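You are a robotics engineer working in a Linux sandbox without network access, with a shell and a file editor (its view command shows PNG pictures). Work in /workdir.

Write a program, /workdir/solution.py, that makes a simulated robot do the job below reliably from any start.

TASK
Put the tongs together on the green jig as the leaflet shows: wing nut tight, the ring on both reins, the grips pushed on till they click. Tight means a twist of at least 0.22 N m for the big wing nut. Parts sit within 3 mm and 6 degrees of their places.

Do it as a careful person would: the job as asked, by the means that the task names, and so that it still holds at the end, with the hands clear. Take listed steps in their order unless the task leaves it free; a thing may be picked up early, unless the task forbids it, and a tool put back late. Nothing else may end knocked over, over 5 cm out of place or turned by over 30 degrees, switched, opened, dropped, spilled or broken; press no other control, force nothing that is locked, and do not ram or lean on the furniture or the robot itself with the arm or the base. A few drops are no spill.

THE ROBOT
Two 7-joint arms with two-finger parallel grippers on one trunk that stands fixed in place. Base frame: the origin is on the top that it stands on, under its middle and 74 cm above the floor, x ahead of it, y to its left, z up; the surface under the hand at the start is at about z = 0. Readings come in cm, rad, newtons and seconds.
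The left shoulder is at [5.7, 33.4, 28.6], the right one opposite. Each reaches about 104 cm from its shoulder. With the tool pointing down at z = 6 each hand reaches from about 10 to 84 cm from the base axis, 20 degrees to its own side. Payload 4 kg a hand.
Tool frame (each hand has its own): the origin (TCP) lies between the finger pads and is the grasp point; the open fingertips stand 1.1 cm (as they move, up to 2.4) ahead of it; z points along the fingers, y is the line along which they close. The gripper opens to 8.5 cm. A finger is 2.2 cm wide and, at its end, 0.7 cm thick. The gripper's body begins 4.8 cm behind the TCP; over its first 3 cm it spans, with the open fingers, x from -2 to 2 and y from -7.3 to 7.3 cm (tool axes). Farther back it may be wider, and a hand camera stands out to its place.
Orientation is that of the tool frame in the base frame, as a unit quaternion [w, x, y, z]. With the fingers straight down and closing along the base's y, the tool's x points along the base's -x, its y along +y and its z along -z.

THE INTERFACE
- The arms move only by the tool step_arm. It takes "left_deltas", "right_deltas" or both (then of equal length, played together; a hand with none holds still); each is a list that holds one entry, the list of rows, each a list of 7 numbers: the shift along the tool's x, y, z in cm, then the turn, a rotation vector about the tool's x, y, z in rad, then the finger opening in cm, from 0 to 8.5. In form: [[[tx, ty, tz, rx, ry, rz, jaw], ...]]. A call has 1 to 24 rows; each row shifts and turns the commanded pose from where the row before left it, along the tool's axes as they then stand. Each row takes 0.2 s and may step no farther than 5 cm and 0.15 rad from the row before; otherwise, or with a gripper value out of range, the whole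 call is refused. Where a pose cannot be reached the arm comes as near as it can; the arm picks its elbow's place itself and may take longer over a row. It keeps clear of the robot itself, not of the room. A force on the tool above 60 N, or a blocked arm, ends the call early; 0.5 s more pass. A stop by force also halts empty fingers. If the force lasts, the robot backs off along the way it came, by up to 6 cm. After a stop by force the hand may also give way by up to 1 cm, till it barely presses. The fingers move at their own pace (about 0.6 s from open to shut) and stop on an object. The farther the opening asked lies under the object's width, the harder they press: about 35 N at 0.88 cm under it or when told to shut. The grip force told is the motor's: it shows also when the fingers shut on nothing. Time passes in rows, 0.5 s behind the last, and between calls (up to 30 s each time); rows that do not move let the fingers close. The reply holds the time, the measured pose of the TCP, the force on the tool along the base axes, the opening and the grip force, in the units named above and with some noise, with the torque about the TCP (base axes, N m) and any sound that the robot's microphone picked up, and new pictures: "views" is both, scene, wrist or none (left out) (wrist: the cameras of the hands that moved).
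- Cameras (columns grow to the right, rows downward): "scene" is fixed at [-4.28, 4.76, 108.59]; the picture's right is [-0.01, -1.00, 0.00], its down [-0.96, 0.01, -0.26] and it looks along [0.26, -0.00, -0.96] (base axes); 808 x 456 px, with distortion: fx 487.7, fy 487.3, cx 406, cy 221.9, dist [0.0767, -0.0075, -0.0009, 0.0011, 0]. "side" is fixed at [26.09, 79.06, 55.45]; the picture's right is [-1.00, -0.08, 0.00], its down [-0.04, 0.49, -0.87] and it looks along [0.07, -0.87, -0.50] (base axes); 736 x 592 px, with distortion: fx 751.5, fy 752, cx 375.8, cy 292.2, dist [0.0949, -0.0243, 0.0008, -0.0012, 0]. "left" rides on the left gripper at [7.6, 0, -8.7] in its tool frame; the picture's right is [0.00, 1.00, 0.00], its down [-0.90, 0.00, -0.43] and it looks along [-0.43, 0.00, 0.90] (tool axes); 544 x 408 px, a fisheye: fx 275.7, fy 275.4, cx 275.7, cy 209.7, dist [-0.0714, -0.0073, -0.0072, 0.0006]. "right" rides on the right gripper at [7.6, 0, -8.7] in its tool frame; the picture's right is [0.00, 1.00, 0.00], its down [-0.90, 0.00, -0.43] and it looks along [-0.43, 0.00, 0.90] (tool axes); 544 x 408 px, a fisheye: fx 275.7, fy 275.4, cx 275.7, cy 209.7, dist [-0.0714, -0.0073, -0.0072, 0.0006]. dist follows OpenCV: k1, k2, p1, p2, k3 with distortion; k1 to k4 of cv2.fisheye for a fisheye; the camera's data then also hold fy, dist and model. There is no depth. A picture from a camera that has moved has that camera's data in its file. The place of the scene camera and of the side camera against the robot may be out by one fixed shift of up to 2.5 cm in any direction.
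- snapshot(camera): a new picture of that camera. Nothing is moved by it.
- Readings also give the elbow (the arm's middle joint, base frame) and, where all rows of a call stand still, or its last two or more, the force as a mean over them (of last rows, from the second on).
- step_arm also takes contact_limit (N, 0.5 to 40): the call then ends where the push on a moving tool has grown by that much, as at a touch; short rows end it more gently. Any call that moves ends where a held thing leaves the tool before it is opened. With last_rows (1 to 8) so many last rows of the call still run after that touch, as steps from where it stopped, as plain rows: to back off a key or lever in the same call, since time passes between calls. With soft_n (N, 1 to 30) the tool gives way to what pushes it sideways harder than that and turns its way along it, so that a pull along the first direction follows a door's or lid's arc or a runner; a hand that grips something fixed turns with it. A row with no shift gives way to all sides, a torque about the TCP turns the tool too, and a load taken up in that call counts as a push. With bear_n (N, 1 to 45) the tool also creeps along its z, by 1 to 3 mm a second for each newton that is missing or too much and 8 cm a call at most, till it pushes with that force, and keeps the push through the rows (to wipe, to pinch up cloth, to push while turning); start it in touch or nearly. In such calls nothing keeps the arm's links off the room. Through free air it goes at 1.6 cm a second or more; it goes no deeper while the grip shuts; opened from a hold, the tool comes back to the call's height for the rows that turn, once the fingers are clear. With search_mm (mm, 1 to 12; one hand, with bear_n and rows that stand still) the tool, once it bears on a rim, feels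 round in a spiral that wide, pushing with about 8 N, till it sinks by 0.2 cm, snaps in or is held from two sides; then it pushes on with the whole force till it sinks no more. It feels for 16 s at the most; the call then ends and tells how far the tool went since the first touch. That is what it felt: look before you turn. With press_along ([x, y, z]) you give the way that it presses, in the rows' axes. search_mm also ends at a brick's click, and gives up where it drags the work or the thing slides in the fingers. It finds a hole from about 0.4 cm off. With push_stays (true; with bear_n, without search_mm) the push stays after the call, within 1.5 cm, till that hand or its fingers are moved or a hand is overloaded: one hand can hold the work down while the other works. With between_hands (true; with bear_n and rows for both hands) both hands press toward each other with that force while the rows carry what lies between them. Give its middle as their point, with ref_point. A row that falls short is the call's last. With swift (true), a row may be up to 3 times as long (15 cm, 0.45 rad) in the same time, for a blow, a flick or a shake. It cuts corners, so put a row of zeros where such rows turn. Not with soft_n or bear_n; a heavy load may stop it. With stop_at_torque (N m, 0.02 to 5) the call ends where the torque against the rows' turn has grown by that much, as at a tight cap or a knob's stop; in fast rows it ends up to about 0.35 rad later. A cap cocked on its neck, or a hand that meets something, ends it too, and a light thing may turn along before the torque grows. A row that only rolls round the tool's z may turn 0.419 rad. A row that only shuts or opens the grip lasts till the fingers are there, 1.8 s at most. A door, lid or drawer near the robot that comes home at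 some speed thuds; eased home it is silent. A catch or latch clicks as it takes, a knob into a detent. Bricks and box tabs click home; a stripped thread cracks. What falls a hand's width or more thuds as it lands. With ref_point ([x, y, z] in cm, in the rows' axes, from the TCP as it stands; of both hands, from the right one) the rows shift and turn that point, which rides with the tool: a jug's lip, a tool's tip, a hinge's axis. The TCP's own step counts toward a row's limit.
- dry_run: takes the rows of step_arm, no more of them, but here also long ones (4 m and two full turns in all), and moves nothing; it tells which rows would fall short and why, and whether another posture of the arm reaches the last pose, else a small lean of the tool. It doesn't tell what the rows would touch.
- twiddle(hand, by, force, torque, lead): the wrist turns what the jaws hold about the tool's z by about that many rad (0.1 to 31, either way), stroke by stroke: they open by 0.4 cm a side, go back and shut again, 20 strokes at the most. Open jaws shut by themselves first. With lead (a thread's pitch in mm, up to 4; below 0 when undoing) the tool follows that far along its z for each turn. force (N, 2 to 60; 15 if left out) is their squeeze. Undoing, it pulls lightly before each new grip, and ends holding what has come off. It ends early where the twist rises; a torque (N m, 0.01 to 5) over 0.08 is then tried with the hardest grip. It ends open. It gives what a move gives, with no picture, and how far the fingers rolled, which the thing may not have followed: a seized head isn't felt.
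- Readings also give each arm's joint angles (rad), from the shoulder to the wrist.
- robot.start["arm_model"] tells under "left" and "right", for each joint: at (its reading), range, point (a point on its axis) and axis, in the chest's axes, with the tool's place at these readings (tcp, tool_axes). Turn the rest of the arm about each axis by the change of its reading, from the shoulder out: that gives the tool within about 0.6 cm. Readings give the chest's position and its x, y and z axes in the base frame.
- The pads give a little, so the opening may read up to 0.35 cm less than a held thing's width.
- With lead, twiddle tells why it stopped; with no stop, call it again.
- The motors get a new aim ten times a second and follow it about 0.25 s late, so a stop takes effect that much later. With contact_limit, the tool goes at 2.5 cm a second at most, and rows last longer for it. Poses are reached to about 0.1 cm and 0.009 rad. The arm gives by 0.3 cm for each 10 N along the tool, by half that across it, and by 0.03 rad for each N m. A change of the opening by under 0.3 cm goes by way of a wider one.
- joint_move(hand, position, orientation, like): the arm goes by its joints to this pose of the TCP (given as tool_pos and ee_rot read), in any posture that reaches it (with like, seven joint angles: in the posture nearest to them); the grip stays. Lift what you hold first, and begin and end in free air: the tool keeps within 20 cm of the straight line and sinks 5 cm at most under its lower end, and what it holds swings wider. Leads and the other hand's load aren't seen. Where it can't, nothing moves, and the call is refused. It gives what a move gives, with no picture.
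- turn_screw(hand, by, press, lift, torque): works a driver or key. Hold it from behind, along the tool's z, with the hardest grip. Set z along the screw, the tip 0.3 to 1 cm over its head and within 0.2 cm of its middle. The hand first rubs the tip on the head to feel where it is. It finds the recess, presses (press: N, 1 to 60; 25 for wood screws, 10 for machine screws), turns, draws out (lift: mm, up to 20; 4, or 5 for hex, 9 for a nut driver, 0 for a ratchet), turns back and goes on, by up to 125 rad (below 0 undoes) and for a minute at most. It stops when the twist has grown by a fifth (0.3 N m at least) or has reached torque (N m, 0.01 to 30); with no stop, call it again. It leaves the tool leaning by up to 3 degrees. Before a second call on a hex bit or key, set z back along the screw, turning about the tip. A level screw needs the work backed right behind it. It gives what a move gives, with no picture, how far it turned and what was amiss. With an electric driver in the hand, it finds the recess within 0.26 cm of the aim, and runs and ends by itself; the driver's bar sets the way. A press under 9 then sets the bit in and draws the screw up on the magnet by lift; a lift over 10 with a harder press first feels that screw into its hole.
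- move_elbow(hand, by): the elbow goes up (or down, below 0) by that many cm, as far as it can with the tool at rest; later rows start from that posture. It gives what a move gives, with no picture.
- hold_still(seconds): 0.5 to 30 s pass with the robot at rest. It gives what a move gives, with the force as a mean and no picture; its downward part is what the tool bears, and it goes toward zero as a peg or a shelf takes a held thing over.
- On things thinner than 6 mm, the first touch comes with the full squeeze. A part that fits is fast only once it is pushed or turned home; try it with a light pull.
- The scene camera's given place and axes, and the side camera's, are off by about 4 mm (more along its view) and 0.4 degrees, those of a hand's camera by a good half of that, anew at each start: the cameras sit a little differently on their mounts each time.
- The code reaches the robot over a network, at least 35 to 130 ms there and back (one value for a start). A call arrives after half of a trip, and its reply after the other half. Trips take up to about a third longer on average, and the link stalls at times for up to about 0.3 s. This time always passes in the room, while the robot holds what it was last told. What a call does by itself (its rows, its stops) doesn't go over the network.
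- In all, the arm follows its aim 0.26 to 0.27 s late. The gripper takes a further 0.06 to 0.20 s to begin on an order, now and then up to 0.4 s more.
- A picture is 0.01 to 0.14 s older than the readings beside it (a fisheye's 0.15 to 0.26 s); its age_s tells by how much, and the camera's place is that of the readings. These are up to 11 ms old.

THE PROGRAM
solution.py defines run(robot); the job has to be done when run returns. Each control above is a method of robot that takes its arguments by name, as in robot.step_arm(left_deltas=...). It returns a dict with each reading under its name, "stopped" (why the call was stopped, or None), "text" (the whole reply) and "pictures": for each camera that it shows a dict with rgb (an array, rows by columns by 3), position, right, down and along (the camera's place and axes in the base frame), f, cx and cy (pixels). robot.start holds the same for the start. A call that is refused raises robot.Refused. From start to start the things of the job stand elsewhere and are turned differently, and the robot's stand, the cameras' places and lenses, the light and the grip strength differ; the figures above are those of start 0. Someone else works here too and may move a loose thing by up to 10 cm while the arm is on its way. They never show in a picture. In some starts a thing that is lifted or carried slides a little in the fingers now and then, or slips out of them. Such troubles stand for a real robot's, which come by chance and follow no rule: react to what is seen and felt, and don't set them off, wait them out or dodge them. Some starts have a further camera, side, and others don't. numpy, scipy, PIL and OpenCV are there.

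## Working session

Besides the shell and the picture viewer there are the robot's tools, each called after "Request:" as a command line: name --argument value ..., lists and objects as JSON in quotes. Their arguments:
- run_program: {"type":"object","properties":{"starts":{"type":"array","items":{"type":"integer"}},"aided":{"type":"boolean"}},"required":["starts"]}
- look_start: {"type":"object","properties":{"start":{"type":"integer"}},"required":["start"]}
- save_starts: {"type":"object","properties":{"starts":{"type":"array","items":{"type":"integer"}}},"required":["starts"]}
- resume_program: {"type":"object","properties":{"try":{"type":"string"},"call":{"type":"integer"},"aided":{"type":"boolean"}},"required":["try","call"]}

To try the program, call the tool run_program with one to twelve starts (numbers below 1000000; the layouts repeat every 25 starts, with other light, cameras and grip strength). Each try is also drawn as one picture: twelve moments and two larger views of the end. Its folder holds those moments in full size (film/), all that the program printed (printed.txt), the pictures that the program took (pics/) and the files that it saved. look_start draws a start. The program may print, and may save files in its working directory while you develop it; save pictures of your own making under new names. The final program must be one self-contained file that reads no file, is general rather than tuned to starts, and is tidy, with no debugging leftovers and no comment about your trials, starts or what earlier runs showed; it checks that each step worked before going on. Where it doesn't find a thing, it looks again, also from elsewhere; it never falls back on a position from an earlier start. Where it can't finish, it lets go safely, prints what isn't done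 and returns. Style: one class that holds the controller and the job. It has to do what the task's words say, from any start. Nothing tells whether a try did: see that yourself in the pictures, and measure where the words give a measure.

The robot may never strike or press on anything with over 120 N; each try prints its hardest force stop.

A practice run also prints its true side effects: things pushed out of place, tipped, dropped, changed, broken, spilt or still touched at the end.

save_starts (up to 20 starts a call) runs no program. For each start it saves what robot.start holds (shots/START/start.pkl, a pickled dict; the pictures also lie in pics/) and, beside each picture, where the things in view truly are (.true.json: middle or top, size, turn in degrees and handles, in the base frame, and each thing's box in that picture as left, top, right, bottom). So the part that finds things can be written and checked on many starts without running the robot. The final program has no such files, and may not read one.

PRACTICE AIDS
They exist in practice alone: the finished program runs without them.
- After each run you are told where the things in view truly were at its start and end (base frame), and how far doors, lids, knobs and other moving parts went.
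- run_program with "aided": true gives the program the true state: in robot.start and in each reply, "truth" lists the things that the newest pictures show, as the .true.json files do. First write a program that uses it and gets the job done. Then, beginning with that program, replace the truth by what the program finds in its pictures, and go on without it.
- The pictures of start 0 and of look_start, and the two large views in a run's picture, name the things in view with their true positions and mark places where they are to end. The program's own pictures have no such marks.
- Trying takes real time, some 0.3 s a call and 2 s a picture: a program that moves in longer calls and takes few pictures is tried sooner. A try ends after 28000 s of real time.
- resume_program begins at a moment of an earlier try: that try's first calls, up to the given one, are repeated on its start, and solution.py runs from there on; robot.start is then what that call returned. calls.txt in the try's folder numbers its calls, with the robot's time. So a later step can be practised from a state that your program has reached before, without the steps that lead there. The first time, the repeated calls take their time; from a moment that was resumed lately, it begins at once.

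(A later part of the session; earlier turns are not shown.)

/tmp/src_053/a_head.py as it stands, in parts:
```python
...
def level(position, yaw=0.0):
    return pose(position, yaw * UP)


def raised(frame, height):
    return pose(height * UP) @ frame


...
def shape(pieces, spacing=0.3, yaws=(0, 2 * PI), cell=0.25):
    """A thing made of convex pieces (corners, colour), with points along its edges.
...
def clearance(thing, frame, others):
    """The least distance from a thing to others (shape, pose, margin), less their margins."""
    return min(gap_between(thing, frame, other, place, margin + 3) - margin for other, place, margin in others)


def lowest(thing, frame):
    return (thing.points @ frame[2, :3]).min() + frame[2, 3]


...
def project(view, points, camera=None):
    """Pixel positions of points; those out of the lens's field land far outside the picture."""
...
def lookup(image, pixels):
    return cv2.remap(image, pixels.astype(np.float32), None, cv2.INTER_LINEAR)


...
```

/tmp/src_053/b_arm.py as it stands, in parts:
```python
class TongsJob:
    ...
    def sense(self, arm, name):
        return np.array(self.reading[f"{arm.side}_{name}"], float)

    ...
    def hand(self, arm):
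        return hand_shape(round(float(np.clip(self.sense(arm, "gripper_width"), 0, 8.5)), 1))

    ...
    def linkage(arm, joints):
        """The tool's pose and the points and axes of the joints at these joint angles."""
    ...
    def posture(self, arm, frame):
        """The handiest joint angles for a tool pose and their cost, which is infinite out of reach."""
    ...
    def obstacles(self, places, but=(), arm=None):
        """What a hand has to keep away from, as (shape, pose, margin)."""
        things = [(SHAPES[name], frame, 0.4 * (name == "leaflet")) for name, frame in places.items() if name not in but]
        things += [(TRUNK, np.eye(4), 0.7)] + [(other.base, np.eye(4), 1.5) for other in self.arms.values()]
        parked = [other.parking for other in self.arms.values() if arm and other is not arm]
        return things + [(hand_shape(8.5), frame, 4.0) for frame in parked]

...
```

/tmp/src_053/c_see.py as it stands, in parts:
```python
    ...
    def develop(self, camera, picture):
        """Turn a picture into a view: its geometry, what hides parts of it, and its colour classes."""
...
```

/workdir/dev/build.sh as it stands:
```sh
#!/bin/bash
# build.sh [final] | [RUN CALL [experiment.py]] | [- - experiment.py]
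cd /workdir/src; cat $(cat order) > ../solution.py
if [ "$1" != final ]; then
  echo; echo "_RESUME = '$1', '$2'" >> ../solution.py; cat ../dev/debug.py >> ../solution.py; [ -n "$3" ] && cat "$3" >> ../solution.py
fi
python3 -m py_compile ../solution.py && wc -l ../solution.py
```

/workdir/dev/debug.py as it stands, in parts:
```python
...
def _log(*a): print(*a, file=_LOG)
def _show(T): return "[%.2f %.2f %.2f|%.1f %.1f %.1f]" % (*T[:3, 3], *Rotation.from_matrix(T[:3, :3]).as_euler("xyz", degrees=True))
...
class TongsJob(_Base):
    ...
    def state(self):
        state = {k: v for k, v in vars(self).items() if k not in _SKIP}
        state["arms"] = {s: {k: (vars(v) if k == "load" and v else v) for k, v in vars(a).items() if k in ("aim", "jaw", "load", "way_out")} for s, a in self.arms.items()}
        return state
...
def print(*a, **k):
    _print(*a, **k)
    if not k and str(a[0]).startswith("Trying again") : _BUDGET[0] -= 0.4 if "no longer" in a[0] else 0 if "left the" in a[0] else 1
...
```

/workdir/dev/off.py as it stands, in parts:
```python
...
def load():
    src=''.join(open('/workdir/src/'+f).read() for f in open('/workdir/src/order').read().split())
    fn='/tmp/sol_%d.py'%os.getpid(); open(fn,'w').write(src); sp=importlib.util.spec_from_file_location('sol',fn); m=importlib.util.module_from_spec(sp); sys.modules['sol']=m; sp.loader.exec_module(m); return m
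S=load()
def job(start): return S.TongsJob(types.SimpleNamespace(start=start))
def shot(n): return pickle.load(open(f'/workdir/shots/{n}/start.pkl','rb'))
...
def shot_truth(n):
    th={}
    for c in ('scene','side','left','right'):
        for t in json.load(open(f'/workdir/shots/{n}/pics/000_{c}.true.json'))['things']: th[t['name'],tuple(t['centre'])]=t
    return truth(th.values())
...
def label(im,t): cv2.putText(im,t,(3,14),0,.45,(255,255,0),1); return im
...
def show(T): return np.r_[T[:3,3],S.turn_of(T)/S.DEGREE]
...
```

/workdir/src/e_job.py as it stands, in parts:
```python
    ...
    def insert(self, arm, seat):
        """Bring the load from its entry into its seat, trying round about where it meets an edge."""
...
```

```bash
cd /workdir; cat dev/debug.py; cat shots/18/pics/*scene*.true.json | head -120
```

```text
# ---- development add-on
import warnings as _w; _w.simplefilter("ignore")
import pickle as _pk, time as _tm, traceback as _tb, copy as _cp, shutil as _sh
np.set_printoptions(precision=2, suppress=True, linewidth=200)
_LOG = open("log.txt", "w", buffering=1); _T0 = _tm.time(); _C0 = _tm.process_time()
def _log(*a): print(*a, file=_LOG)
def _show(T): return "[%.2f %.2f %.2f|%.1f %.1f %.1f]" % (*T[:3, 3], *Rotation.from_matrix(T[:3, :3]).as_euler("xyz", degrees=True))
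_Base = TongsJob
_SKIP = ("robot", "reading", "arms", "depth", "surveyed", "fits", "skip")
class TongsJob(_Base):
    skip = set(); fits = []; n = 0; calls = 0; depth = 0; surveyed = False
    def rel(self, T): return _show(inv(self.places["jig"]) @ T) if "jig" in self.places else _show(T)
    def truths(self, name):
        key = name.split()[-1] if "washer" not in name else name
        return [t for t in self.reading.get("truth", []) if key in t["name"]]
    def truth(self, name):
        J = self.places.get("jig", np.eye(4))
        return " ".join("T%s y%.0f t%.0f" % (moved(inv(J), np.array(t["centre"], float)), t["yaw"] - np.degrees(np.arctan2(J[1, 0], J[0, 0])), t["tilt"]) for t in self.truths(name))
    def state(self):
        state = {k: v for k, v in vars(self).items() if k not in _SKIP}
        state["arms"] = {s: {k: (vars(v) if k == "load" and v else v) for k, v in vars(a).items() if k in ("aim", "jaw", "load", "way_out")} for s, a in self.arms.items()}
        return state
    def order(self, arm, control, yielding=False, **a):
        want = arm.aim; self.calls += 1
        try: return super().order(arm, control, yielding, **a)
        finally:
            r = self.reading; t = self.tool(arm); rows = a.get(arm.side + "_deltas", [[]])[0]
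            _log("   #%d %s %s%s" % (self.calls, arm.side[0], control[:4], len(rows) or ""), " ".join("%s=%.2g" % (k[:4], v) for k, v in a.items() if k in ("bear_n", "search_mm", "contact_limit", "stop_at_torque")),
                 self.rel(t @ FLIP), "e", (t - want)[:3, 3], "F", np.array(r[arm.side + "_force"]), "Tz", r[arm.side + "_ft_torque"][2], "w", r[arm.side + "_gripper_width"], "g%.0f" % r[arm.side + "_grip_force"],
                 ("held " + self.rel(self.held(arm))) if arm.load else "", (r["stopped"] or "").split("hand): ")[-1][:70], *["%s=%s" % (k, v) for k, v in r.items() if not k.startswith(("left", "right", "chest", "stopped")) and k not in ("text", "time", "pictures", "truth", "arm_model")])
    def develop(self, camera, picture):
        self.n += 1; self.calls += camera == "scene"
        _pk.dump(dict(cam=camera, pic={**picture, "rgb": cv2.imencode(".png", picture["rgb"])[1]}, reading={k: v for k, v in self.reading.items() if k != "pictures"}, state=self.state()), open("v%03d.pkl" % self.n, "wb"))
        v = super().develop(camera, picture); v.n = self.n
        return v
    def fit(self, views, name, frame, *a, **k):
        f = super().fit(views, name, frame, *a, **k)
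        self.fits.append(f)
        if not self.depth: _log("  fit v%d" % views[0].n, name, self.rel(f.pose), "d", _show(inv(frame) @ f.pose), "q%.2f seen%.2f" % (f.quality, f.seen), self.truth(name))
        return f
    def spot(self, view, name, *a):
        self.depth += 1
        try: f = super().spot(view, name, *a)
        finally: self.depth -= 1
        _log("  spot v%d" % view.n, name, "r%.0f" % a[1] if a[1:] else "", self.rel(f.pose), "q%.2f seen%.2f" % (f.quality, f.seen), self.truth(name))
        return f
    def check_hold(self, arm):
        g = arm.load.grasp; self.depth += 1; self.fits = []
        try: super().check_hold(arm)
        finally: self.depth -= 1
        t = self.tool(arm); T = [moved(inv(t), np.array(q["centre"], float)) for q in self.truths(arm.load.name)]; T = [(c, q["tilt"]) for c, q in zip(T, self.truths(arm.load.name)) if norm(c) < 9]
        _log("  HOLD v%d" % self.n, arm.load.name, _show(inv(arm.load.grasp) @ np.eye(4)), "SAME" if apart(g, arm.load.grasp)[0] < 1e-3 else "CHANGED " + _show(g @ inv(arm.load.grasp)), "q", np.array([f.quality for f in self.fits]), "T", *T[:1])
    def calibrate(self, arm):
        super().calibrate(arm); _log(" CAL", arm.side, "jig", _show(self.places["jig"]), "mount", _show(self.mountings[arm.side]))
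    def pick(self, plan):
        _log(" PICK", plan.load.name, plan.arm.side, "cost %.1f" % plan.cost, "open", plan.load.opening, "out", plan.load.out[:2, 3], "rough" * plan.load.rough, "grasp", _show(plan.load.grasp @ FLIP), "goal", self.rel(plan.goal)); super().pick(plan)
    def survey(self):
        if not self.surveyed: super().survey()
    def mount(self, name):
        if name in self.skip: self.skip = self.skip - {name}; self.mounted.add(name)
        else: super().mount(name)
    def keep_at_hand(self, name):
        if not self.mounted: super().keep_at_hand(name)
    def attempt(self, step, *a, **k):
        def logged(*a):
            _log("STEP", step.__name__, *a, "call", self.calls, "t %.0f real %.0f cpu %.0f" % (self.reading["time"], _tm.time() - _T0, _tm.process_time() - _C0))
            _pk.dump(self.state(), open("s%d.pkl" % self.calls, "wb"))
            try: return step(*a)
            except Exception as e:
                _log("SETBACK", repr(e)[:300]); raise
        return super().attempt(logged, *a, **k)
    def recover(self):
        if _BUDGET[0] < 0: raise _Abort()
        try: super().recover()
        except Exception as e:
            _log("SETBACK in recover", repr(e)[:300]); raise
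class _Abort(BaseException): pass
_BUDGET = [4]
_print = print
def print(*a, **k):
    _print(*a, **k)
    if not k and str(a[0]).startswith("Trying again") : _BUDGET[0] -= 0.4 if "no longer" in a[0] else 0 if "left the" in a[0] else 1
def _job(robot):
    import glob, os
    if robot.start["time"] > 0.5:
        d = "/workdir/runs/" + _RESUME[0]; now = robot.start; _sh.copy(d + "/start.pkl", "start.pkl")
        job = TongsJob(Record(start=_pk.load(open(d + "/start.pkl", "rb")))); job.robot, job.reading, job.surveyed = robot, now, True
        f = d + "/s%s.pkl" % _RESUME[1]
        state = _pk.load(open(f, "rb")) if os.path.exists(f) else _pk.load(open(d + "/v015.pkl", "rb"))["state"]
        for k, v in state.items():
            if k != "arms": setattr(job, k, v)
        for s, a in job.arms.items():
            for k, v in state["arms"][s].items(): setattr(a, k, Record(**v) if isinstance(v, dict) else v)
            if apart(a.aim, job.tool(a))[0] > 0.5: a.aim = job.tool(a)
        job.calls = int(_RESUME[1]); job.skip = set(job.mounted); job.mounted = set(job.mounted); job.strayed |= job.mounted | getattr(job, "fallen", set())
        return job
    _pk.dump({k: v for k, v in robot.start.items() if k != "pictures"}, open("start.pkl", "wb"))
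    return TongsJob(robot)
def run(robot):
    job = _job(robot)
    try: job.run()
    except _Abort: print("ABORTED")
    except Exception: _log(_tb.format_exc()); raise
    finally:
        _log("END t %.0f real %.0f cpu %.0f" % (job.reading["time"], _tm.time() - _T0, _tm.process_time() - _C0))
        if "jig" in job.places: _log("JIG", _show(job.places["jig"]))
{"time_s": 0.0, "things": [{"name": "pivot bolt", "centre": [45.8, 5.5, 2.2], "size": [1.7, 1.7, 4.3], "yaw": 5.0, "tilt": 0, "foot_top_z": [0.0, 4.3], "box": [459, 181, 467, 191]}, {"name": "grooved tong half", "centre": [59.4, -21.4, 2.6], "size": [2.0, 4.3, 31.3], "yaw": -21.0, "tilt": 90, "foot_top_z": [1.6, 3.6], "box": [340, 221, 422, 320]}, {"name": "brass washer", "centre": [21.3, -5.0, 2.3], "size": [2.6, 2.6, 0.2], "yaw": -24.0, "tilt": 0, "foot_top_z": [2.2, 2.4], "box": [390, 108, 400, 118]}, {"name": "grooved tong half", "centre": [56.9, -16.4, 2.6], "size": [2.0, 4.3, 31.3], "yaw": -138.0, "tilt": 90, "foot_top_z": [1.6, 3.6], "box": [350, 211, 448, 293]}, {"name": "steel washer", "centre": [26.8, -7.5, 2.3], "size": [2.3, 2.3, 0.2], "yaw": -24.0, "tilt": 0, "foot_top_z": [2.2, 2.5], "box": [388, 129, 398, 139]}, {"name": "rein ring", "centre": [16.7, 9.6, 1.0], "size": [1.4, 6.6, 2.0], "yaw": -113.0, "tilt": 0, "foot_top_z": [0.0, 2.0], "box": [438, 69, 445, 95]}, {"name": "big wing nut", "centre": [64.3, 7.6, 1.1], "size": [4.7, 1.8, 2.2], "yaw": -105.0, "tilt": 0, "foot_top_z": [0.0, 2.2], "box": [487, 247, 506, 255]}, {"name": "wooden grip", "centre": [92.9, -14.7, 1.1], "size": [2.2, 2.2, 8.5], "yaw": -28.0, "tilt": 90, "foot_top_z": [0.0, 2.2], "box": [446, 374, 460, 414]}, {"name": "wooden grip", "centre": [82.6, 4.4, 1.1], "size": [2.2, 2.2, 8.5], "yaw": -11.0, "tilt": 90, "foot_top_z":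 [0.0, 2.2], "box": [505, 307, 519, 344]}, {"name": "leaflet", "centre": [51.7, 26.3, 13.3], "size": [42.0, 19.3, 26.5], "yaw": 1.0, "tilt": 0, "foot_top_z": [0.0, 26.5], "box": [482, 70, 666, 272]}, {"name": "tong rest", "centre": [56.7, -19.6, 1.1], "size": [25.0, 12.0, 2.2], "yaw": 26.0, "tilt": 0, "foot_top_z": [0.0, 2.2], "box": [335, 207, 437, 309]}, {"name": "peg board", "centre": [24.0, -6.3, 1.4], "size": [11.0, 5.0, 2.8], "yaw": -24.0, "tilt": 0, "foot_top_z": [0.0, 2.8], "box": [383, 105, 405, 147]}]}
```

```bash
cd /workdir; cat > /tmp/m18.py <<'E'
import sys; sys.path.insert(0,'/workdir/dev')
from off import *
ims=[]
for n in (18,43):
    for c in ('scene','side','left','right'):
        f=f'/workdir/shots/{n}/pics/000_{c}.png'
        if os.path.exists(f):
            im=cv2.imread(f); k=456/im.shape[0]; ims.append(cv2.resize(im,None,fx=k,fy=k))
rows=[]
def row(l): 
    r=np.hstack(l); return cv2.copyMakeBorder(r,0,0,0,max(0,1500-r.shape[1]),cv2.BORDER_CONSTANT)[:,:1500]
rows=[row(ims[i:i+2]) for i in range(0,len(ims),2)]
cv2.imwrite('/tmp/m18.png',np.vstack(rows[:3]))
for n in list(range(25))+[43,68,93,118]:
    s=shot(n); T=shot_truth(n); p=s['pictures']['scene']
    lf=T.get('leaflet'); 
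    print(n,'cam',np.round(p['position']),'along',np.round(p['along'],2),'leaflet',None if lf is None else show(lf)[[0,1,5]].round(),'L',np.round(s['left_tool_pos']),'R',np.round(s['right_tool_pos']),'eL',np.round(s['left_elbow']),'side' in s['pictures'])
E
python3 /tmp/m18.py
```

```text
0 cam [ -4.   5. 109.] along [ 0.26 -0.   -0.96] leaflet [ 61.  -9. -88.] L [47. 27. 36.] R [ 44. -14.  29.] eL [21. 44. 66.] True
1 cam [ -1.   0. 102.] along [ 0.36 -0.05 -0.93] leaflet [ 67. -13. -93.] L [42. 18. 28.] R [ 44. -14.  27.] eL [19. 36. 68.] True
2 cam [ 11.   5. 104.] along [ 0.18 -0.04 -0.98] leaflet [ 62.  -1. -98.] L [48. 25. 26.] R [ 43. -18.  30.] eL [21. 37. 68.] True
3 cam [ -1.  11. 100.] along [ 0.3  -0.12 -0.95] leaflet [ 56.  -2. -90.] L [43. 16. 35.] R [ 48. -25.  32.] eL [18. 34. 69.] True
4 cam [ -2.  -1. 109.] along [ 0.33 -0.03 -0.94] leaflet [  62.   -8. -105.] L [44. 12. 26.] R [ 41. -20.  36.] eL [23. 33. 67.] True
5 cam [ -2.   1. 108.] along [ 0.35  0.11 -0.93] leaflet [ 64.  16. -99.] L [50. 46. 29.] R [37. -6. 33.] eL [25. 29. 66.] True
6 cam [  9.   3. 104.] along [ 0.12 -0.02 -0.99] leaflet [ 62.  -8. -92.] L [39. 24. 35.] R [ 44. -13.  27.] eL [20. 49. 65.] True
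7 cam [ 10. -20. 105.] along [ 0.09  0.17 -0.98] leaflet [ 50. -12. -90.] L [44. 13. 27.] R [ 45. -30.  34.] eL [21. 32. 68.] True
8 cam [  3.   7. 104.] along [ 0.18 -0.16 -0.97] leaflet [ 63.   1. -98.] L [54.  9. 31.] R [ 49. -36.  29.] eL [30. 29. 63.] True
9 cam [ 11.   7. 101.] along [ 0.21 -0.04 -0.98] leaflet [ 61.  -1. -88.] L [41. 20. 34.] R [ 44. -14.  32.] eL [13. 33. 70.] True
10 cam [ 12.   1. 104.] along [ 0.16  0.02 -0.99] leaflet [ 68.   6. -97.] L [50. 36. 30.] R [ 45. -11.  26.] eL [23. 21. 66.] True
11 cam [ -3.   6. 105.] along [ 0.26 -0.01 -0.97] leaflet [ 62.  -7. -83.] L [48. 25. 35.] R [45. -8. 31.] eL [22. 42. 67.] True
12 cam [ -3.  -1. 110.] along [ 0.28  0.01 -0.96] leaflet [  59.    6. -104.] L [48. 25. 29.] R [ 44. -14.  30.] eL [21. 38. 68.] True
13 cam [ -4.  12. 105.] along [ 0.37 -0.16 -0.91] leaflet [ 63. -11. -79.] L [45.  9. 26.] R [ 53. -25.  26.] eL [24. 30. 67.] True
14 cam [  9. -17. 104.] along [ 0.29  0.1  -0.95] leaflet [ 63.  -8. -87.] L [45. 10. 31.] R [ 47. -27.  35.] eL [21. 30. 68.] True
15 cam [  5.  -8. 109.] along [ 0.27  0.09 -0.96] leaflet [ 62.   5. -81.] L [42. 18. 26.] R [ 42. -19.  37.] eL [18. 35. 69.] True
16 cam [ 43.   4. 142.] along [-0.05 -0.02 -1.  ] leaflet [ 68.  -1. -92.] L [40. 22. 30.] R [37. -7. 37.] eL [13. 35. 70.] True
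17 cam [ 18.  -4. 110.] along [ 0.16  0.03 -0.99] leaflet [ 62.  -1. -84.] L [53. 39. 29.] R [ 43. -15.  28.] eL [26. 24. 64.] True
18 cam [ 69. -17. 108.] along [-0.16  0.06 -0.98] leaflet [52. 26.  1.] L [43. 17. 36.] R [ 41. -21.  35.] eL [16. 33. 69.] True
19 cam [ 12.  17. 104.] along [ 0.17 -0.12 -0.98] leaflet [ 68.   4. -83.] L [39. 25. 34.] R [ 44. -14.  27.] eL [21. 51. 64.] True
20 cam [ 11. -12. 109.] along [ 0.18  0.06 -0.98] leaflet [ 65.  -6. -83.] L [41. 20. 37.] R [ 49. -24.  33.] eL [17. 40. 68.] True
21 cam [  8.  -6. 108.] along [ 0.21 -0.02 -0.98] leaflet [  61.  -10. -100.] L [36. 11. 35.] R [ 50. -22.  31.] eL [13. 31. 70.] True
22 cam [ 28.   3. 112.] along [ 0.03 -0.07 -1.  ] leaflet [ 55.   2. -71.] L [43. 16. 30.] R [ 50. -21.  28.] eL [18. 34. 69.] True
23 cam [  0.  11. 107.] along [ 0.27 -0.02 -0.96] leaflet [  62.   -0. -106.] L [45. 36. 27.] R [37. -6. 33.] eL [24. 59. 57.] True
24 cam [  4.  17. 101.] along [ 0.29 -0.17 -0.94] leaflet [ 68.  -6. -92.] L [40. 23. 36.] R [ 42. -20.  36.] eL [19. 46. 66.] True
43 cam [ 47. -15. 108.] along [ 0.07  0.12 -0.99] leaflet [52. 26.  1.] L [41. 21. 33.] R [ 43. -17.  32.] eL [13. 34. 70.] True
68 cam [ 65. -46. 137.] along [-0.1   0.3  -0.95] leaflet [52. 26.  1.] L [42. 20. 35.] R [ 44. -14.  30.] eL [14. 33. 70.] True
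93 cam [ 66. -51. 136.] along [-0.11  0.33 -0.94] leaflet [52. 26.  1.] L [42. 20. 36.] R [ 43. -16.  29.] eL [14. 35. 70.] True
118 cam [ 66.   1. 109.] along [-0.16 -0.09 -0.98] leaflet [52. 26.  1.] L [43. 16. 36.] R [ 44. -14.  30.] eL [19. 35. 69.] True
```

View /tmp/m18.png

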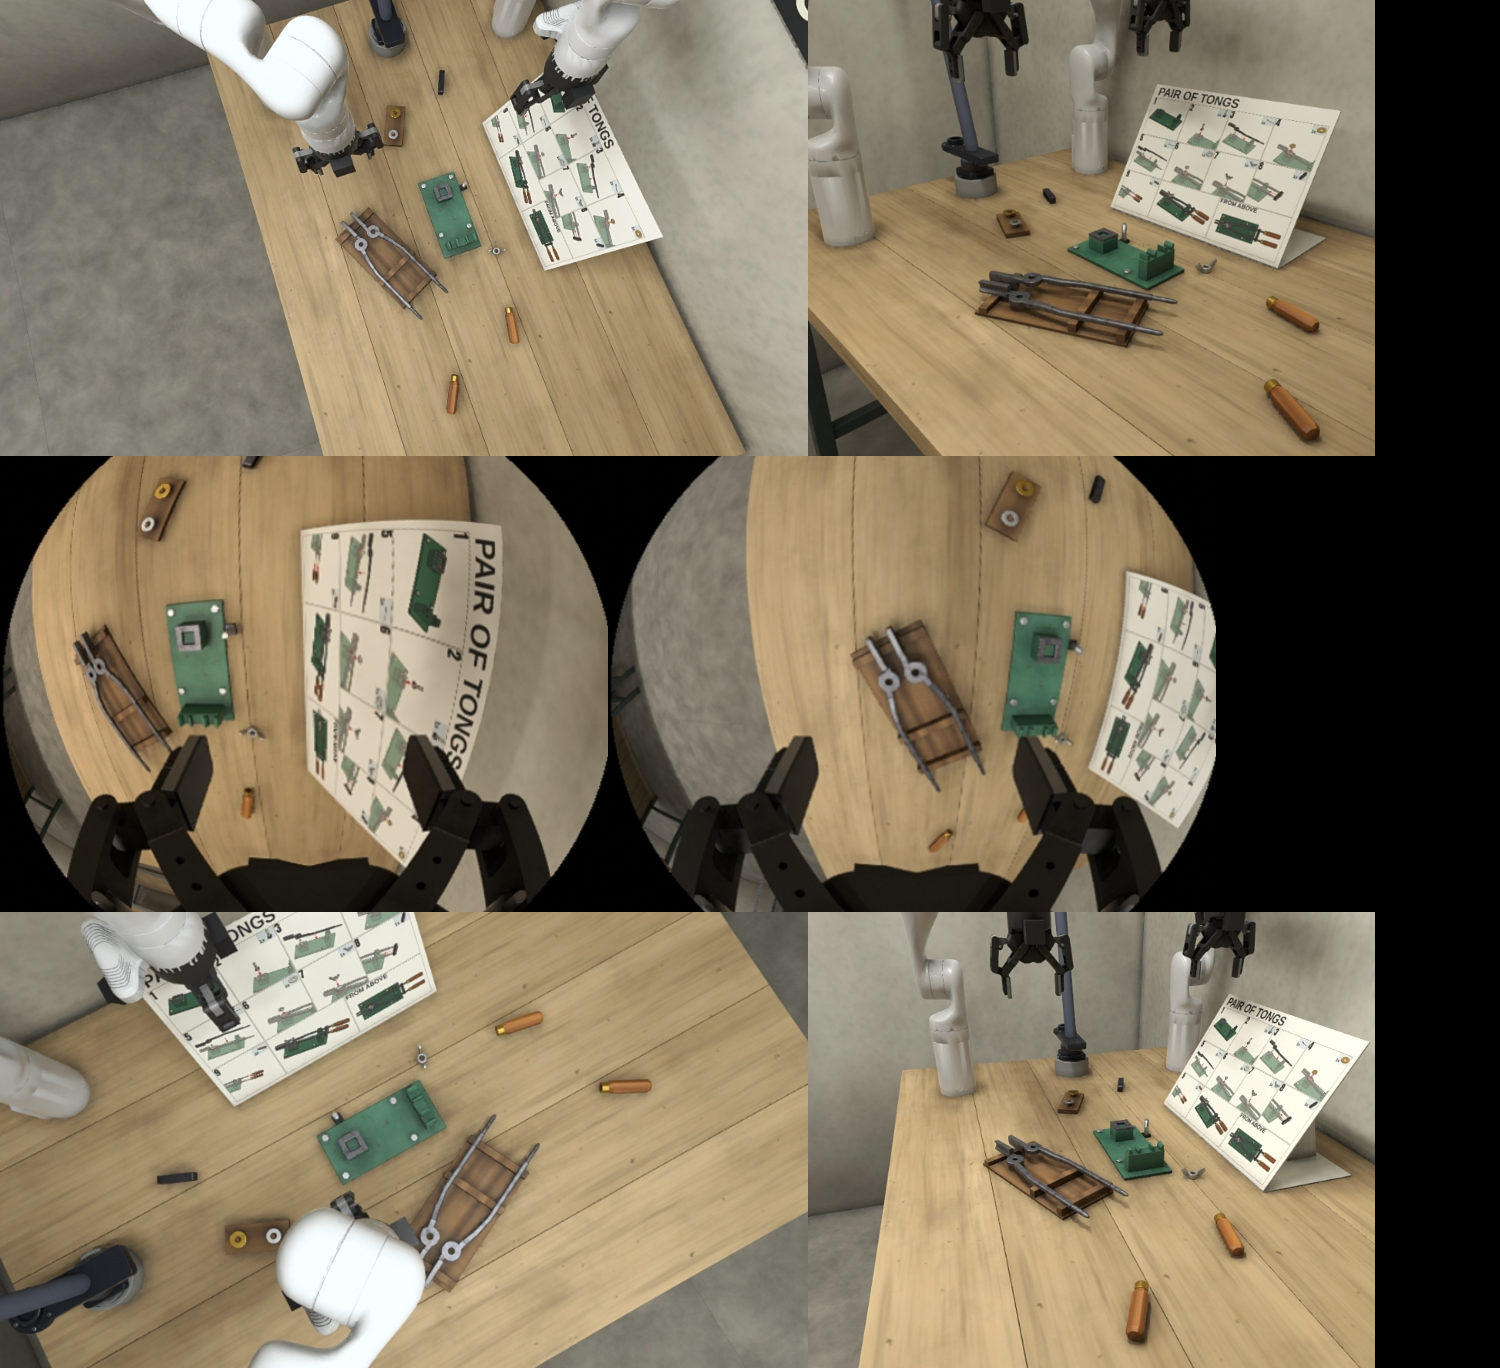

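```bash
cd /workdir; cat > /tmp/top.py <<'E'
import sys; sys.path.insert(0,'/workdir/dev')
from off import *
ims=[]
for n in [0,1,2,3,4,5,7,8,10,13,16,19,22,23,18,43,68,118]:
    s=shot(n); j=job(s); v=j.develop('scene',s['pictures']['scene'])
    g=np.stack(np.meshgrid(np.arange(140,-20,-.6),np.arange(100,-100,-.8),[0],indexing='ij'),-1)[:,:,0]
    im=S.lookup(v.rgb,S.project(v,g.astype(float)))[...,::-1].astype(np.uint8).copy()
    def px(x,y): return int((100-y)/.8),int((140-x)/.6)
    for x in (0,76): cv2.line(im,px(x,100),px(x,-100),(255,0,255),1)
    for y in ((57,-70) if n%25!=18 else (41,-41)): cv2.line(im,px(140,y),px(-20,y),(255,0,255),1)
    ims.append(label(im,str(n)))
cv2.imwrite('/tmp/top.png',np.vstack([np.hstack(ims[i:i+6]) for i in range(0,18,6)]))
E
python3 /tmp/top.py
```

```text
(no output)
```

View /tmp/top.png

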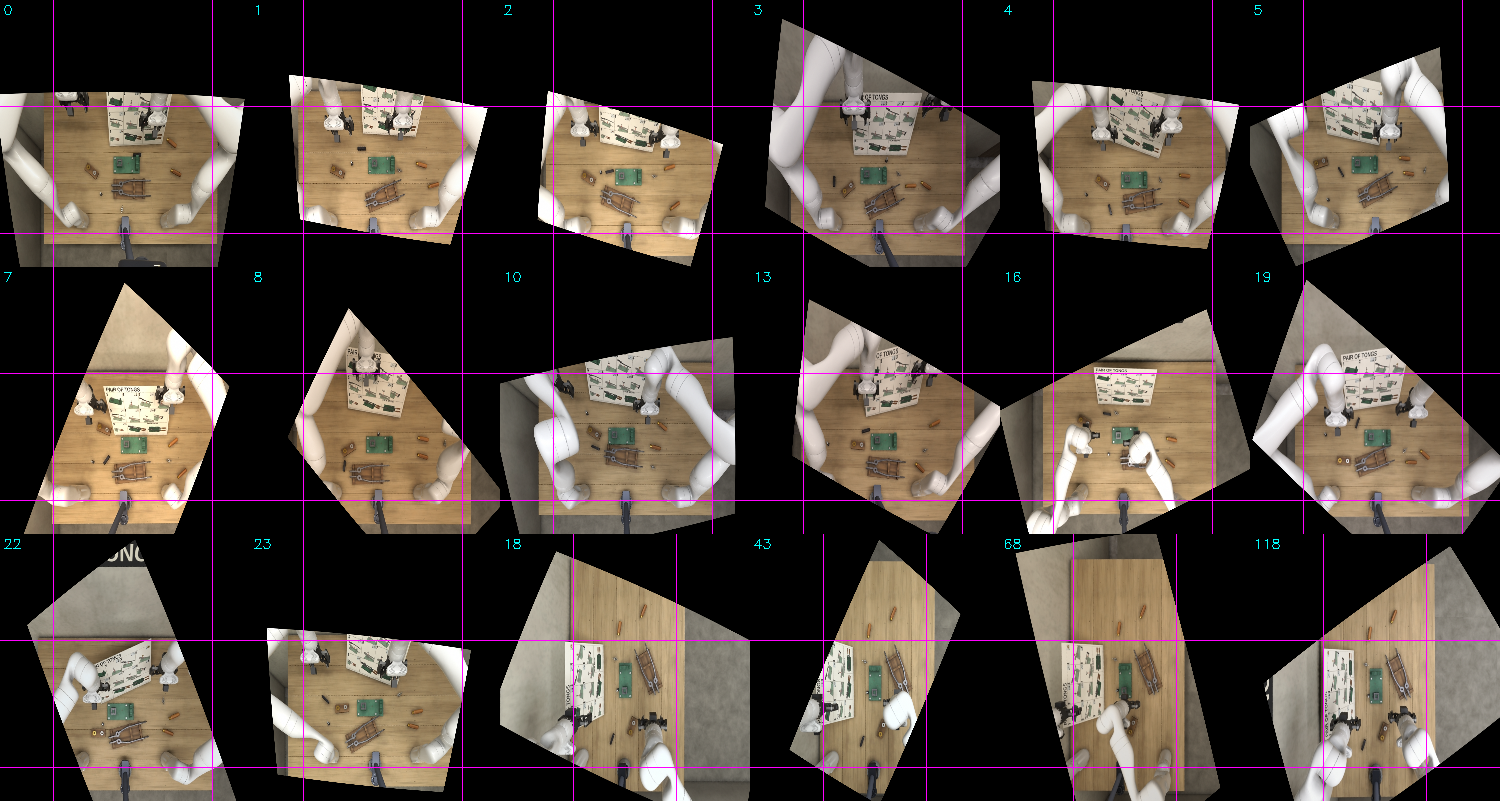

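```bash
cd /workdir; cat > dev/exp_way.py <<'E'

_Base2 = TongsJob
class TongsJob(_Base2):
    def travel(self, arm, frame):
        try: return super().travel(arm, frame)
        except RuntimeError as e:
            if "free way" in str(e):
                _pk.dump(dict(side=arm.side, frame=frame, reading={k: v for k, v in self.reading.items() if k != "pictures"}, state=self.state()), open("way%d.pkl" % self.calls, "wb"))
                _log("NOWAY", arm.side, _show(frame), "from", _show(arm.aim), self.sense(arm, "joint angles"), "to", self.posture(arm, frame).joints)
            raise
    def order(self, arm, control, yielding=False, **a):
        try: return super().order(arm, control, yielding, **a)
        except self.robot.Refused as e:
            _log("REFUSED", str(e)[:300]); raise
        finally:
            _log("      elbow", self.sense(arm, "elbow"), "q", self.sense(arm, "joint angles"))
E
dev/build.sh - - /workdir/dev/exp_way.py; for n in 15 17 20 23; do echo == $n; cat runs/053_start$n/printed.txt; done
```

```text
1538 ../solution.py
== 15
The wing nut is tight at 0.46 N m.
Trying again: the left hand has no free way.
The tongs are put together.
== 17
Trying again: the brass washer has left the fingers.
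The wing nut is tight at 0.47 N m.
Trying again: the left hand has no free way.
Trying again: the left hand has no free way.
The tongs are put together.
== 20
Trying again: the wing nut has left the fingers.
The wing nut is tight at 0.49 N m.
Trying again: the left hand has no free way.
Trying again: the left hand has no free way.
Trying again: the left hand has no free way.
The tongs are put together.
== 23
The wing nut is tight at 0.57 N m.
Trying again: the left hand has no free way.
Trying again: the left hand has no free way.
The tongs are put together.
```

Request:
run_program --starts '[20,23]' --aided true

```text
start 20: the program ran to its end; ended at 944 s after 299 calls; force stops 0; side effects: none; picture: runs/056_start20/film.png
truly, at the start (base frame, cm): pivot bolt middle [18.5, 16.1, 2.2], turned 115.0 degrees; grooved tong half middle [21.2, -6.6, 2.6], turned -146.0 degrees; brass washer middle [31.5, 32.8, 2.3], turned -61.0 degrees; grooved tong half middle [26.7, -7.5, 2.6], turned 96.0 degrees; steel washer middle [34.4, 27.6, 2.3], turned -61.0 degrees; rein ring middle [45.4, 15.2, 1.0], turned -46.0 degrees; big wing nut middle [33.9, -30.9, 1.1], turned -91.0 degrees; wooden grip middle [22.5, -33.8, 1.1], turned -90.0 degrees; wooden grip middle [38.8, -44.8, 1.1], turned -56.0 degrees; leaflet middle [64.8, -6.5, 13.3], turned -83.0 degrees; peg board middle [33.0, 30.2, 1.4], turned -61.0 degrees; tong rest middle [24.2, -5.4, 1.1], turned -99.0 degrees
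truly, at the end (base frame, cm): pivot bolt middle [39.5, 4.0, 5.5], turned 86.0 degrees; grooved tong half middle [38.9, -4.2, 5.1], turned -46.0 degrees; brass washer middle [39.5, 4.0, 5.0], turned -58.0 degrees; grooved tong half middle [40.1, -4.2, 5.1], turned 132.0 degrees; steel washer middle [39.5, 4.0, 6.2], turned -61.0 degrees; rein ring middle [39.5, -13.2, 4.9], turned -90.0 degrees; big wing nut middle [39.5, 4.0, 7.4], turned 151.0 degrees; wooden grip middle [41.8, -20.1, 5.1], turned -173.0 degrees; wooden grip middle [37.1, -20.1, 5.1], turned -178.0 degrees; peg board middle [33.0, 30.2, 1.4], turned -61.0 degrees
The wing nut is tight at 0.49 N m.
Trying again: the left hand has no free way.
Trying again: the left hand has no free way.
The tongs are put together.

start 23: the program ran to its end; ended at 1046 s after 333 calls; force stops 0; side effects: none; picture: runs/056_start23/film.png
truly, at the start (base frame, cm): pivot bolt middle [25.1, 36.9, 2.2], turned -46.0 degrees; grooved tong half middle [16.0, 7.2, 2.6], turned -111.0 degrees; brass washer middle [34.0, 29.2, 2.3], turned -85.0 degrees; grooved tong half middle [21.1, 9.6, 2.6], turned 131.0 degrees; steel washer middle [34.5, 23.2, 2.3], turned -85.0 degrees; rein ring middle [39.6, 39.3, 1.0], turned 142.0 degrees; big wing nut middle [42.3, -19.8, 1.1], turned -69.0 degrees; wooden grip middle [23.2, -30.6, 1.1], turned -102.0 degrees; wooden grip middle [31.9, -33.9, 1.1], turned -81.0 degrees; peg board middle [34.3, 26.2, 1.4], turned -85.0 degrees; leaflet middle [61.8, -0.2, 13.3], turned -106.0 degrees; tong rest middle [17.8, 9.9, 1.1], turned -65.0 degrees
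truly, at the end (base frame, cm): pivot bolt middle [34.5, 9.0, 5.5], turned -94.0 degrees; grooved tong half middle [33.9, 0.9, 5.1], turned -43.0 degrees; brass washer middle [34.5, 9.1, 5.0], turned -90.0 degrees; grooved tong half middle [35.0, 0.9, 5.1], turned 138.0 degrees; steel washer middle [34.5, 9.1, 6.2], turned -90.0 degrees; rein ring middle [34.5, -8.2, 4.9], turned 90.0 degrees; big wing nut middle [34.5, 9.0, 7.4], turned -92.0 degrees; wooden grip middle [32.1, -15.0, 5.1], turned -6.0 degrees; wooden grip middle [36.7, -15.0, 5.1], turned 180.0 degrees; peg board middle [34.3, 26.2, 1.4], turned -85.0 degrees
The wing nut is tight at 0.55 N m.
Trying again: the ring is no longer where it was.
Trying again: the first grip has left the fingers.
Trying again: the left hand has no free way.
Trying again: the left hand has no free way.
Trying again: the second grip has left the fingers.
The tongs are put together.
```

```bash
cd /workdir; for n in 20 23; do echo == $n; grep -n -B7 -A1 NOWAY runs/056_start$n/log.txt | cut -c1-220; grep -c REFUSED runs/056_start$n/log.txt; done
```

```text
== 20
614-      elbow [ 19.48 -47.69  65.53] q [-0.81  0.51 -0.47  2.14  0.01  1.03 -0.45]
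615-  fit v51 first grip [37.74 -16.93 1.10|0.0 0.0 0.4] d [0.15 0.10 0.00|0.0 0.0 2.1] q0.87 seen0.87 T[ 37.76 -17.02   1.1 ] y-0 t90 T[48.76 -0.73  1.1 ] y34 t90
616-  fit v51 first grip [37.74 -16.93 1.10|0.0 0.0 0.4] d [0.15 0.10 0.00|0.0 0.0 2.1] q0.87 seen0.87 T[ 37.76 -17.02   1.1 ] y-0 t90 T[48.76 -0.73  1.1 ] y34 t90
617-  spot v51 first grip r2 [37.78 -16.68 1.10|0.0 0.0 4.9] q0.53 seen0.87 T[ 37.76 -17.02   1.1 ] y-0 t90 T[48.76 -0.73  1.1 ] y34 t90
618- PICK first grip left cost 4.6 open 3.7 out [ 0. -0.]  grasp [-0.17 0.00 1.63|0.0 15.0 180.0] goal [24.08 2.32 5.08|0.0 0.0 0.0]
619-   #247 r join  [46.94 -4.54 30.00|0.1 0.2 -90.1] e [-0.02  0.02  0.  ] F [-0.4 -0.4  1.1] Tz 0.03 w 8.52 g0  
620-      elbow [  5.25 -38.55  70.24] q [-1.53  0.14 -1.31  1.84  0.14  1.26  0.17]
621:NOWAY left [22.60 -33.62 12.59|180.0 -15.0 -89.6] from [35.00 43.00 30.00|180.0 0.0 -0.0] [-1.53  0.15 -1.32  1.84  0.15  1.26  0.16] to [ 1.17  0.9  -0.27  1.12  0.19  0.9   0.15]
622-SETBACK RuntimeError('the left hand has no free way')
--
627-      elbow [ 19.24 -48.1   65.27] q [-0.81  0.51 -0.47  2.14  0.    1.02 -0.45]
628-  fit v52 first grip [37.76 -16.94 1.10|0.0 0.0 0.4] d [0.02 -0.01 0.00|0.0 0.0 -0.0] q0.86 seen0.87 T[ 37.76 -17.02   1.1 ] y-0 t90 T[48.76 -0.73  1.1 ] y34 t90
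629-  fit v52 first grip [37.76 -16.94 1.10|0.0 0.0 0.4] d [0.02 -0.01 0.00|0.0 0.0 -0.0] q0.86 seen0.87 T[ 37.76 -17.02   1.1 ] y-0 t90 T[48.76 -0.73  1.1 ] y34 t90
630-  spot v52 first grip r2 [37.79 -16.70 1.10|0.0 0.0 4.6] q0.51 seen0.88 T[ 37.76 -17.02   1.1 ] y-0 t90 T[48.76 -0.73  1.1 ] y34 t90
631- PICK first grip left cost 5.0 open 3.7 out [ 0. -0.]  grasp [-1.37 -0.00 1.63|0.0 15.0 180.0] goal [24.08 2.32 5.08|0.0 0.0 0.0]
632-   #250 r join  [46.95 -4.57 29.98|-0.2 0.1 -90.2] e [-0.05  0.01 -0.02] F [ 1.3 -0.6  0.7] Tz -0.01 w 8.52 g0  
633-      elbow [  5.42 -38.59  70.09] q [-1.53  0.14 -1.31  1.84  0.14  1.26  0.17]
634:NOWAY left [22.57 -32.44 12.59|180.0 -15.0 -89.6] from [35.00 43.00 30.00|180.0 0.0 -0.0] [-1.53  0.15 -1.32  1.84  0.15  1.26  0.16] to [ 1.15  0.87 -0.28  1.17  0.2   0.87  0.14]
635-SETBACK RuntimeError('the left hand has no free way')
0
== 23
740-      elbow [ 20.68 -46.8   65.76] q [-0.73  0.5  -0.49  2.15 -0.04  0.99 -0.52]
741-  fit v63 second grip [39.55 -11.21 1.10|0.0 0.0 -11.7] d [-0.02 -0.06 0.00|0.0 0.0 0.5] q0.84 seen0.87 T[ 39.64 -11.22   1.1 ] y-12 t90 T[24.01  2.44  5.1 ] y-90 t90
742-  fit v63 second grip [39.55 -11.21 1.10|0.0 0.0 -11.6] d [-0.02 -0.06 0.00|0.0 0.0 0.6] q0.84 seen0.87 T[ 39.64 -11.22   1.1 ] y-12 t90 T[24.01  2.44  5.1 ] y-90 t90
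743-  spot v63 second grip r2 [39.68 -10.81 1.10|0.0 0.0 -4.4] q0.48 seen0.87 T[ 39.64 -11.22   1.1 ] y-12 t90 T[24.01  2.44  5.1 ] y-90 t90
744- PICK second grip left cost 3.3 open 3.7 out [-0. -0.]  grasp [0.00 0.00 1.62|0.0 0.0 180.0] goal [24.08 -2.32 5.08|0.0 0.0 0.0]
745-   #288 r join  [52.01 0.66 30.01|0.2 -0.1 -89.9] e [0.05 0.   0.01] F [ 0.4 -0.6  0. ] Tz -0.05 w 8.49 g0  
746-      elbow [  5.08 -38.92  70.26] q [-1.52  0.16 -1.32  1.84  0.17  1.27  0.15]
747:NOWAY left [23.21 -30.52 12.38|-180.0 0.0 -101.8] from [35.00 43.00 30.00|180.0 0.0 -0.0] [-1.53  0.14 -1.31  1.84  0.15  1.26  0.17] to [ 1.22  1.01 -0.24  0.82  0.21  1.32  0.37]
748-SETBACK RuntimeError('the left hand has no free way')
--
753-      elbow [ 20.53 -46.73  65.78] q [-0.73  0.5  -0.48  2.16 -0.04  0.99 -0.51]
754-  fit v64 second grip [39.58 -11.18 1.10|0.0 0.0 -11.7] d [0.02 0.04 0.00|0.0 0.0 -0.1] q0.84 seen0.87 T[ 39.64 -11.22   1.1 ] y-12 t90 T[24.01  2.44  5.1 ] y-90 t90
755-  fit v64 second grip [39.58 -11.18 1.10|0.0 0.0 -11.7] d [0.02 0.04 0.00|0.0 0.0 -0.1] q0.84 seen0.87 T[ 39.64 -11.22   1.1 ] y-12 t90 T[24.01  2.44  5.1 ] y-90 t90
756-  spot v64 second grip r2 [39.74 -10.71 1.10|0.0 0.0 -3.7] q0.48 seen0.87 T[ 39.64 -11.22   1.1 ] y-12 t90 T[24.01  2.44  5.1 ] y-90 t90
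757- PICK second grip left cost 3.5 open 3.7 out [-0. -0.]  grasp [-1.20 0.00 1.62|0.0 0.0 180.0] goal [24.08 -2.32 5.08|0.0 0.0 0.0]
758-   #291 r join  [52.02 0.56 29.96|-0.2 0.1 -90.0] e [-0.05 -0.01 -0.04] F [-0.4  0.4 -0.6] Tz 0.03 w 8.49 g0  
759-      elbow [  5.24 -39.17  70.06] q [-1.54  0.16 -1.33  1.84  0.16  1.26  0.16]
760:NOWAY left [23.49 -29.37 12.38|-180.0 0.0 -101.8] from [35.00 43.00 30.00|180.0 0.0 -0.0] [-1.53  0.14 -1.31  1.84  0.15  1.26  0.17] to [ 1.2   0.98 -0.25  0.89  0.21  1.29  0.37]
761-SETBACK RuntimeError('the left hand has no free way')
0
```

```bash
cd /workdir; cat > /tmp/way.py <<'E'
import sys,glob; sys.path.insert(0,'/workdir/dev')
from off import *
def restore(f):
    d=os.path.dirname(f); j=job(pickle.load(open(d+'/start.pkl','rb'))); v=pickle.load(open(f,'rb')); j.reading=v['reading']; st=v['state']
    for k in st:
        if k!='arms': setattr(j,k,st[k])
    for s,a in st['arms'].items():
        for k,x in a.items(): setattr(j.arms[s],k,types.SimpleNamespace(**x) if isinstance(x,dict) else x)
    return j,j.arms[v['side']],v['frame']
if __name__=='__main__':
  for f in sorted(glob.glob('/workdir/runs/056*/way*.pkl'))[::2]:
    j,arm,frame=restore(f); things=[(t,fr,m/2) for t,fr,m in j.obstacles(j.places,arm=arm)]; names=list(j.places)+['trunk','baseR','baseL','parked']
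    hub=S.level((36,20*arm.sign,30),S.PI)@S.FLIP
    for before, detour, after in ((0, 0, 0), (0, 0, 6), (6, 0, 6), (0, 1, 0), (12, 1, 0), (12, 1, 12)):
        route=([S.raised(arm.aim,before)]*(before>0)+[hub]*detour+[S.raised(frame,after)]*(after>0)+[frame])
        st=[j.sense(arm,'joint angles')]+[j.posture(arm,s).joints for s in route]
        if any(x is None for x in st): print('none'); continue
        w=[]
        for a,b in zip(st,st[1:]):
            for q in np.linspace(a,b,30):
                T=j.linkage(arm,q)[0]; c=[S.clearance(j.hand(arm),T,[t]) for t in things]; k=int(np.argmin(c))
                w.append((c[k],names[k],T[:3,3].round())); w.append((S.lowest(j.hand(arm),T)-6.6,'low',T[:3,3].round()))
        print(f[-20:],(before,detour,after),min(w,key=lambda x:x[0]),'end',w[-2])
E
python3 /tmp/way.py
```

```text
6_start20/way247.pkl (0, 0, 0) (np.float64(0.1316934722052321), 'parked', array([ 26., -32.,  14.])) end (np.float64(2.7872195663395214), 'baseR', array([ 23., -34.,  13.]))
6_start20/way247.pkl (0, 0, 6) (np.float64(-1.472505062347068), 'parked', array([ 30., -29.,  20.])) end (np.float64(2.7872195663395214), 'baseR', array([ 23., -34.,  13.]))
6_start20/way247.pkl (6, 0, 6) (np.float64(-1.544631366563955), 'parked', array([ 30., -29.,  21.])) end (np.float64(2.7872195663395214), 'baseR', array([ 23., -34.,  13.]))
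6_start20/way247.pkl (0, 1, 0) (np.float64(0.23266956437499786), 'parked', array([ 27., -30.,  15.])) end (np.float64(2.7872195663395214), 'baseR', array([ 23., -34.,  13.]))
6_start20/way247.pkl (12, 1, 0) (np.float64(0.23266956437499786), 'parked', array([ 27., -30.,  15.])) end (np.float64(2.7872195663395214), 'baseR', array([ 23., -34.,  13.]))
6_start20/way247.pkl (12, 1, 12) (np.float64(-1.3488567491701626), 'parked', array([ 29., -28.,  26.])) end (np.float64(2.7872195663395214), 'baseR', array([ 23., -34.,  13.]))
6_start23/way288.pkl (0, 0, 0) (np.float64(0.23242770828890613), 'parked', array([ 31., -26.,  15.])) end (3.0, 'leaflet', array([ 23., -31.,  12.]))
6_start23/way288.pkl (0, 0, 6) (np.float64(-1.4054210856990186), 'parked', array([ 31., -26.,  20.])) end (3.0, 'leaflet', array([ 23., -31.,  12.]))
6_start23/way288.pkl (6, 0, 6) (np.float64(-1.5565527599584408), 'parked', array([ 31., -26.,  21.])) end (3.0, 'leaflet', array([ 23., -31.,  12.]))
6_start23/way288.pkl (0, 1, 0) (np.float64(-0.21018678135632607), 'parked', array([ 27., -28.,  14.])) end (3.0, 'leaflet', array([ 23., -31.,  12.]))
6_start23/way288.pkl (12, 1, 0) (np.float64(-0.21018678135632607), 'parked', array([ 27., -28.,  14.])) end (3.0, 'leaflet', array([ 23., -31.,  12.]))
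6_start23/way288.pkl (12, 1, 12) (np.float64(-1.4468386320265825), 'parked', array([ 28., -28.,  25.])) end (3.0, 'leaflet', array([ 23., -31.,  12.]))
```

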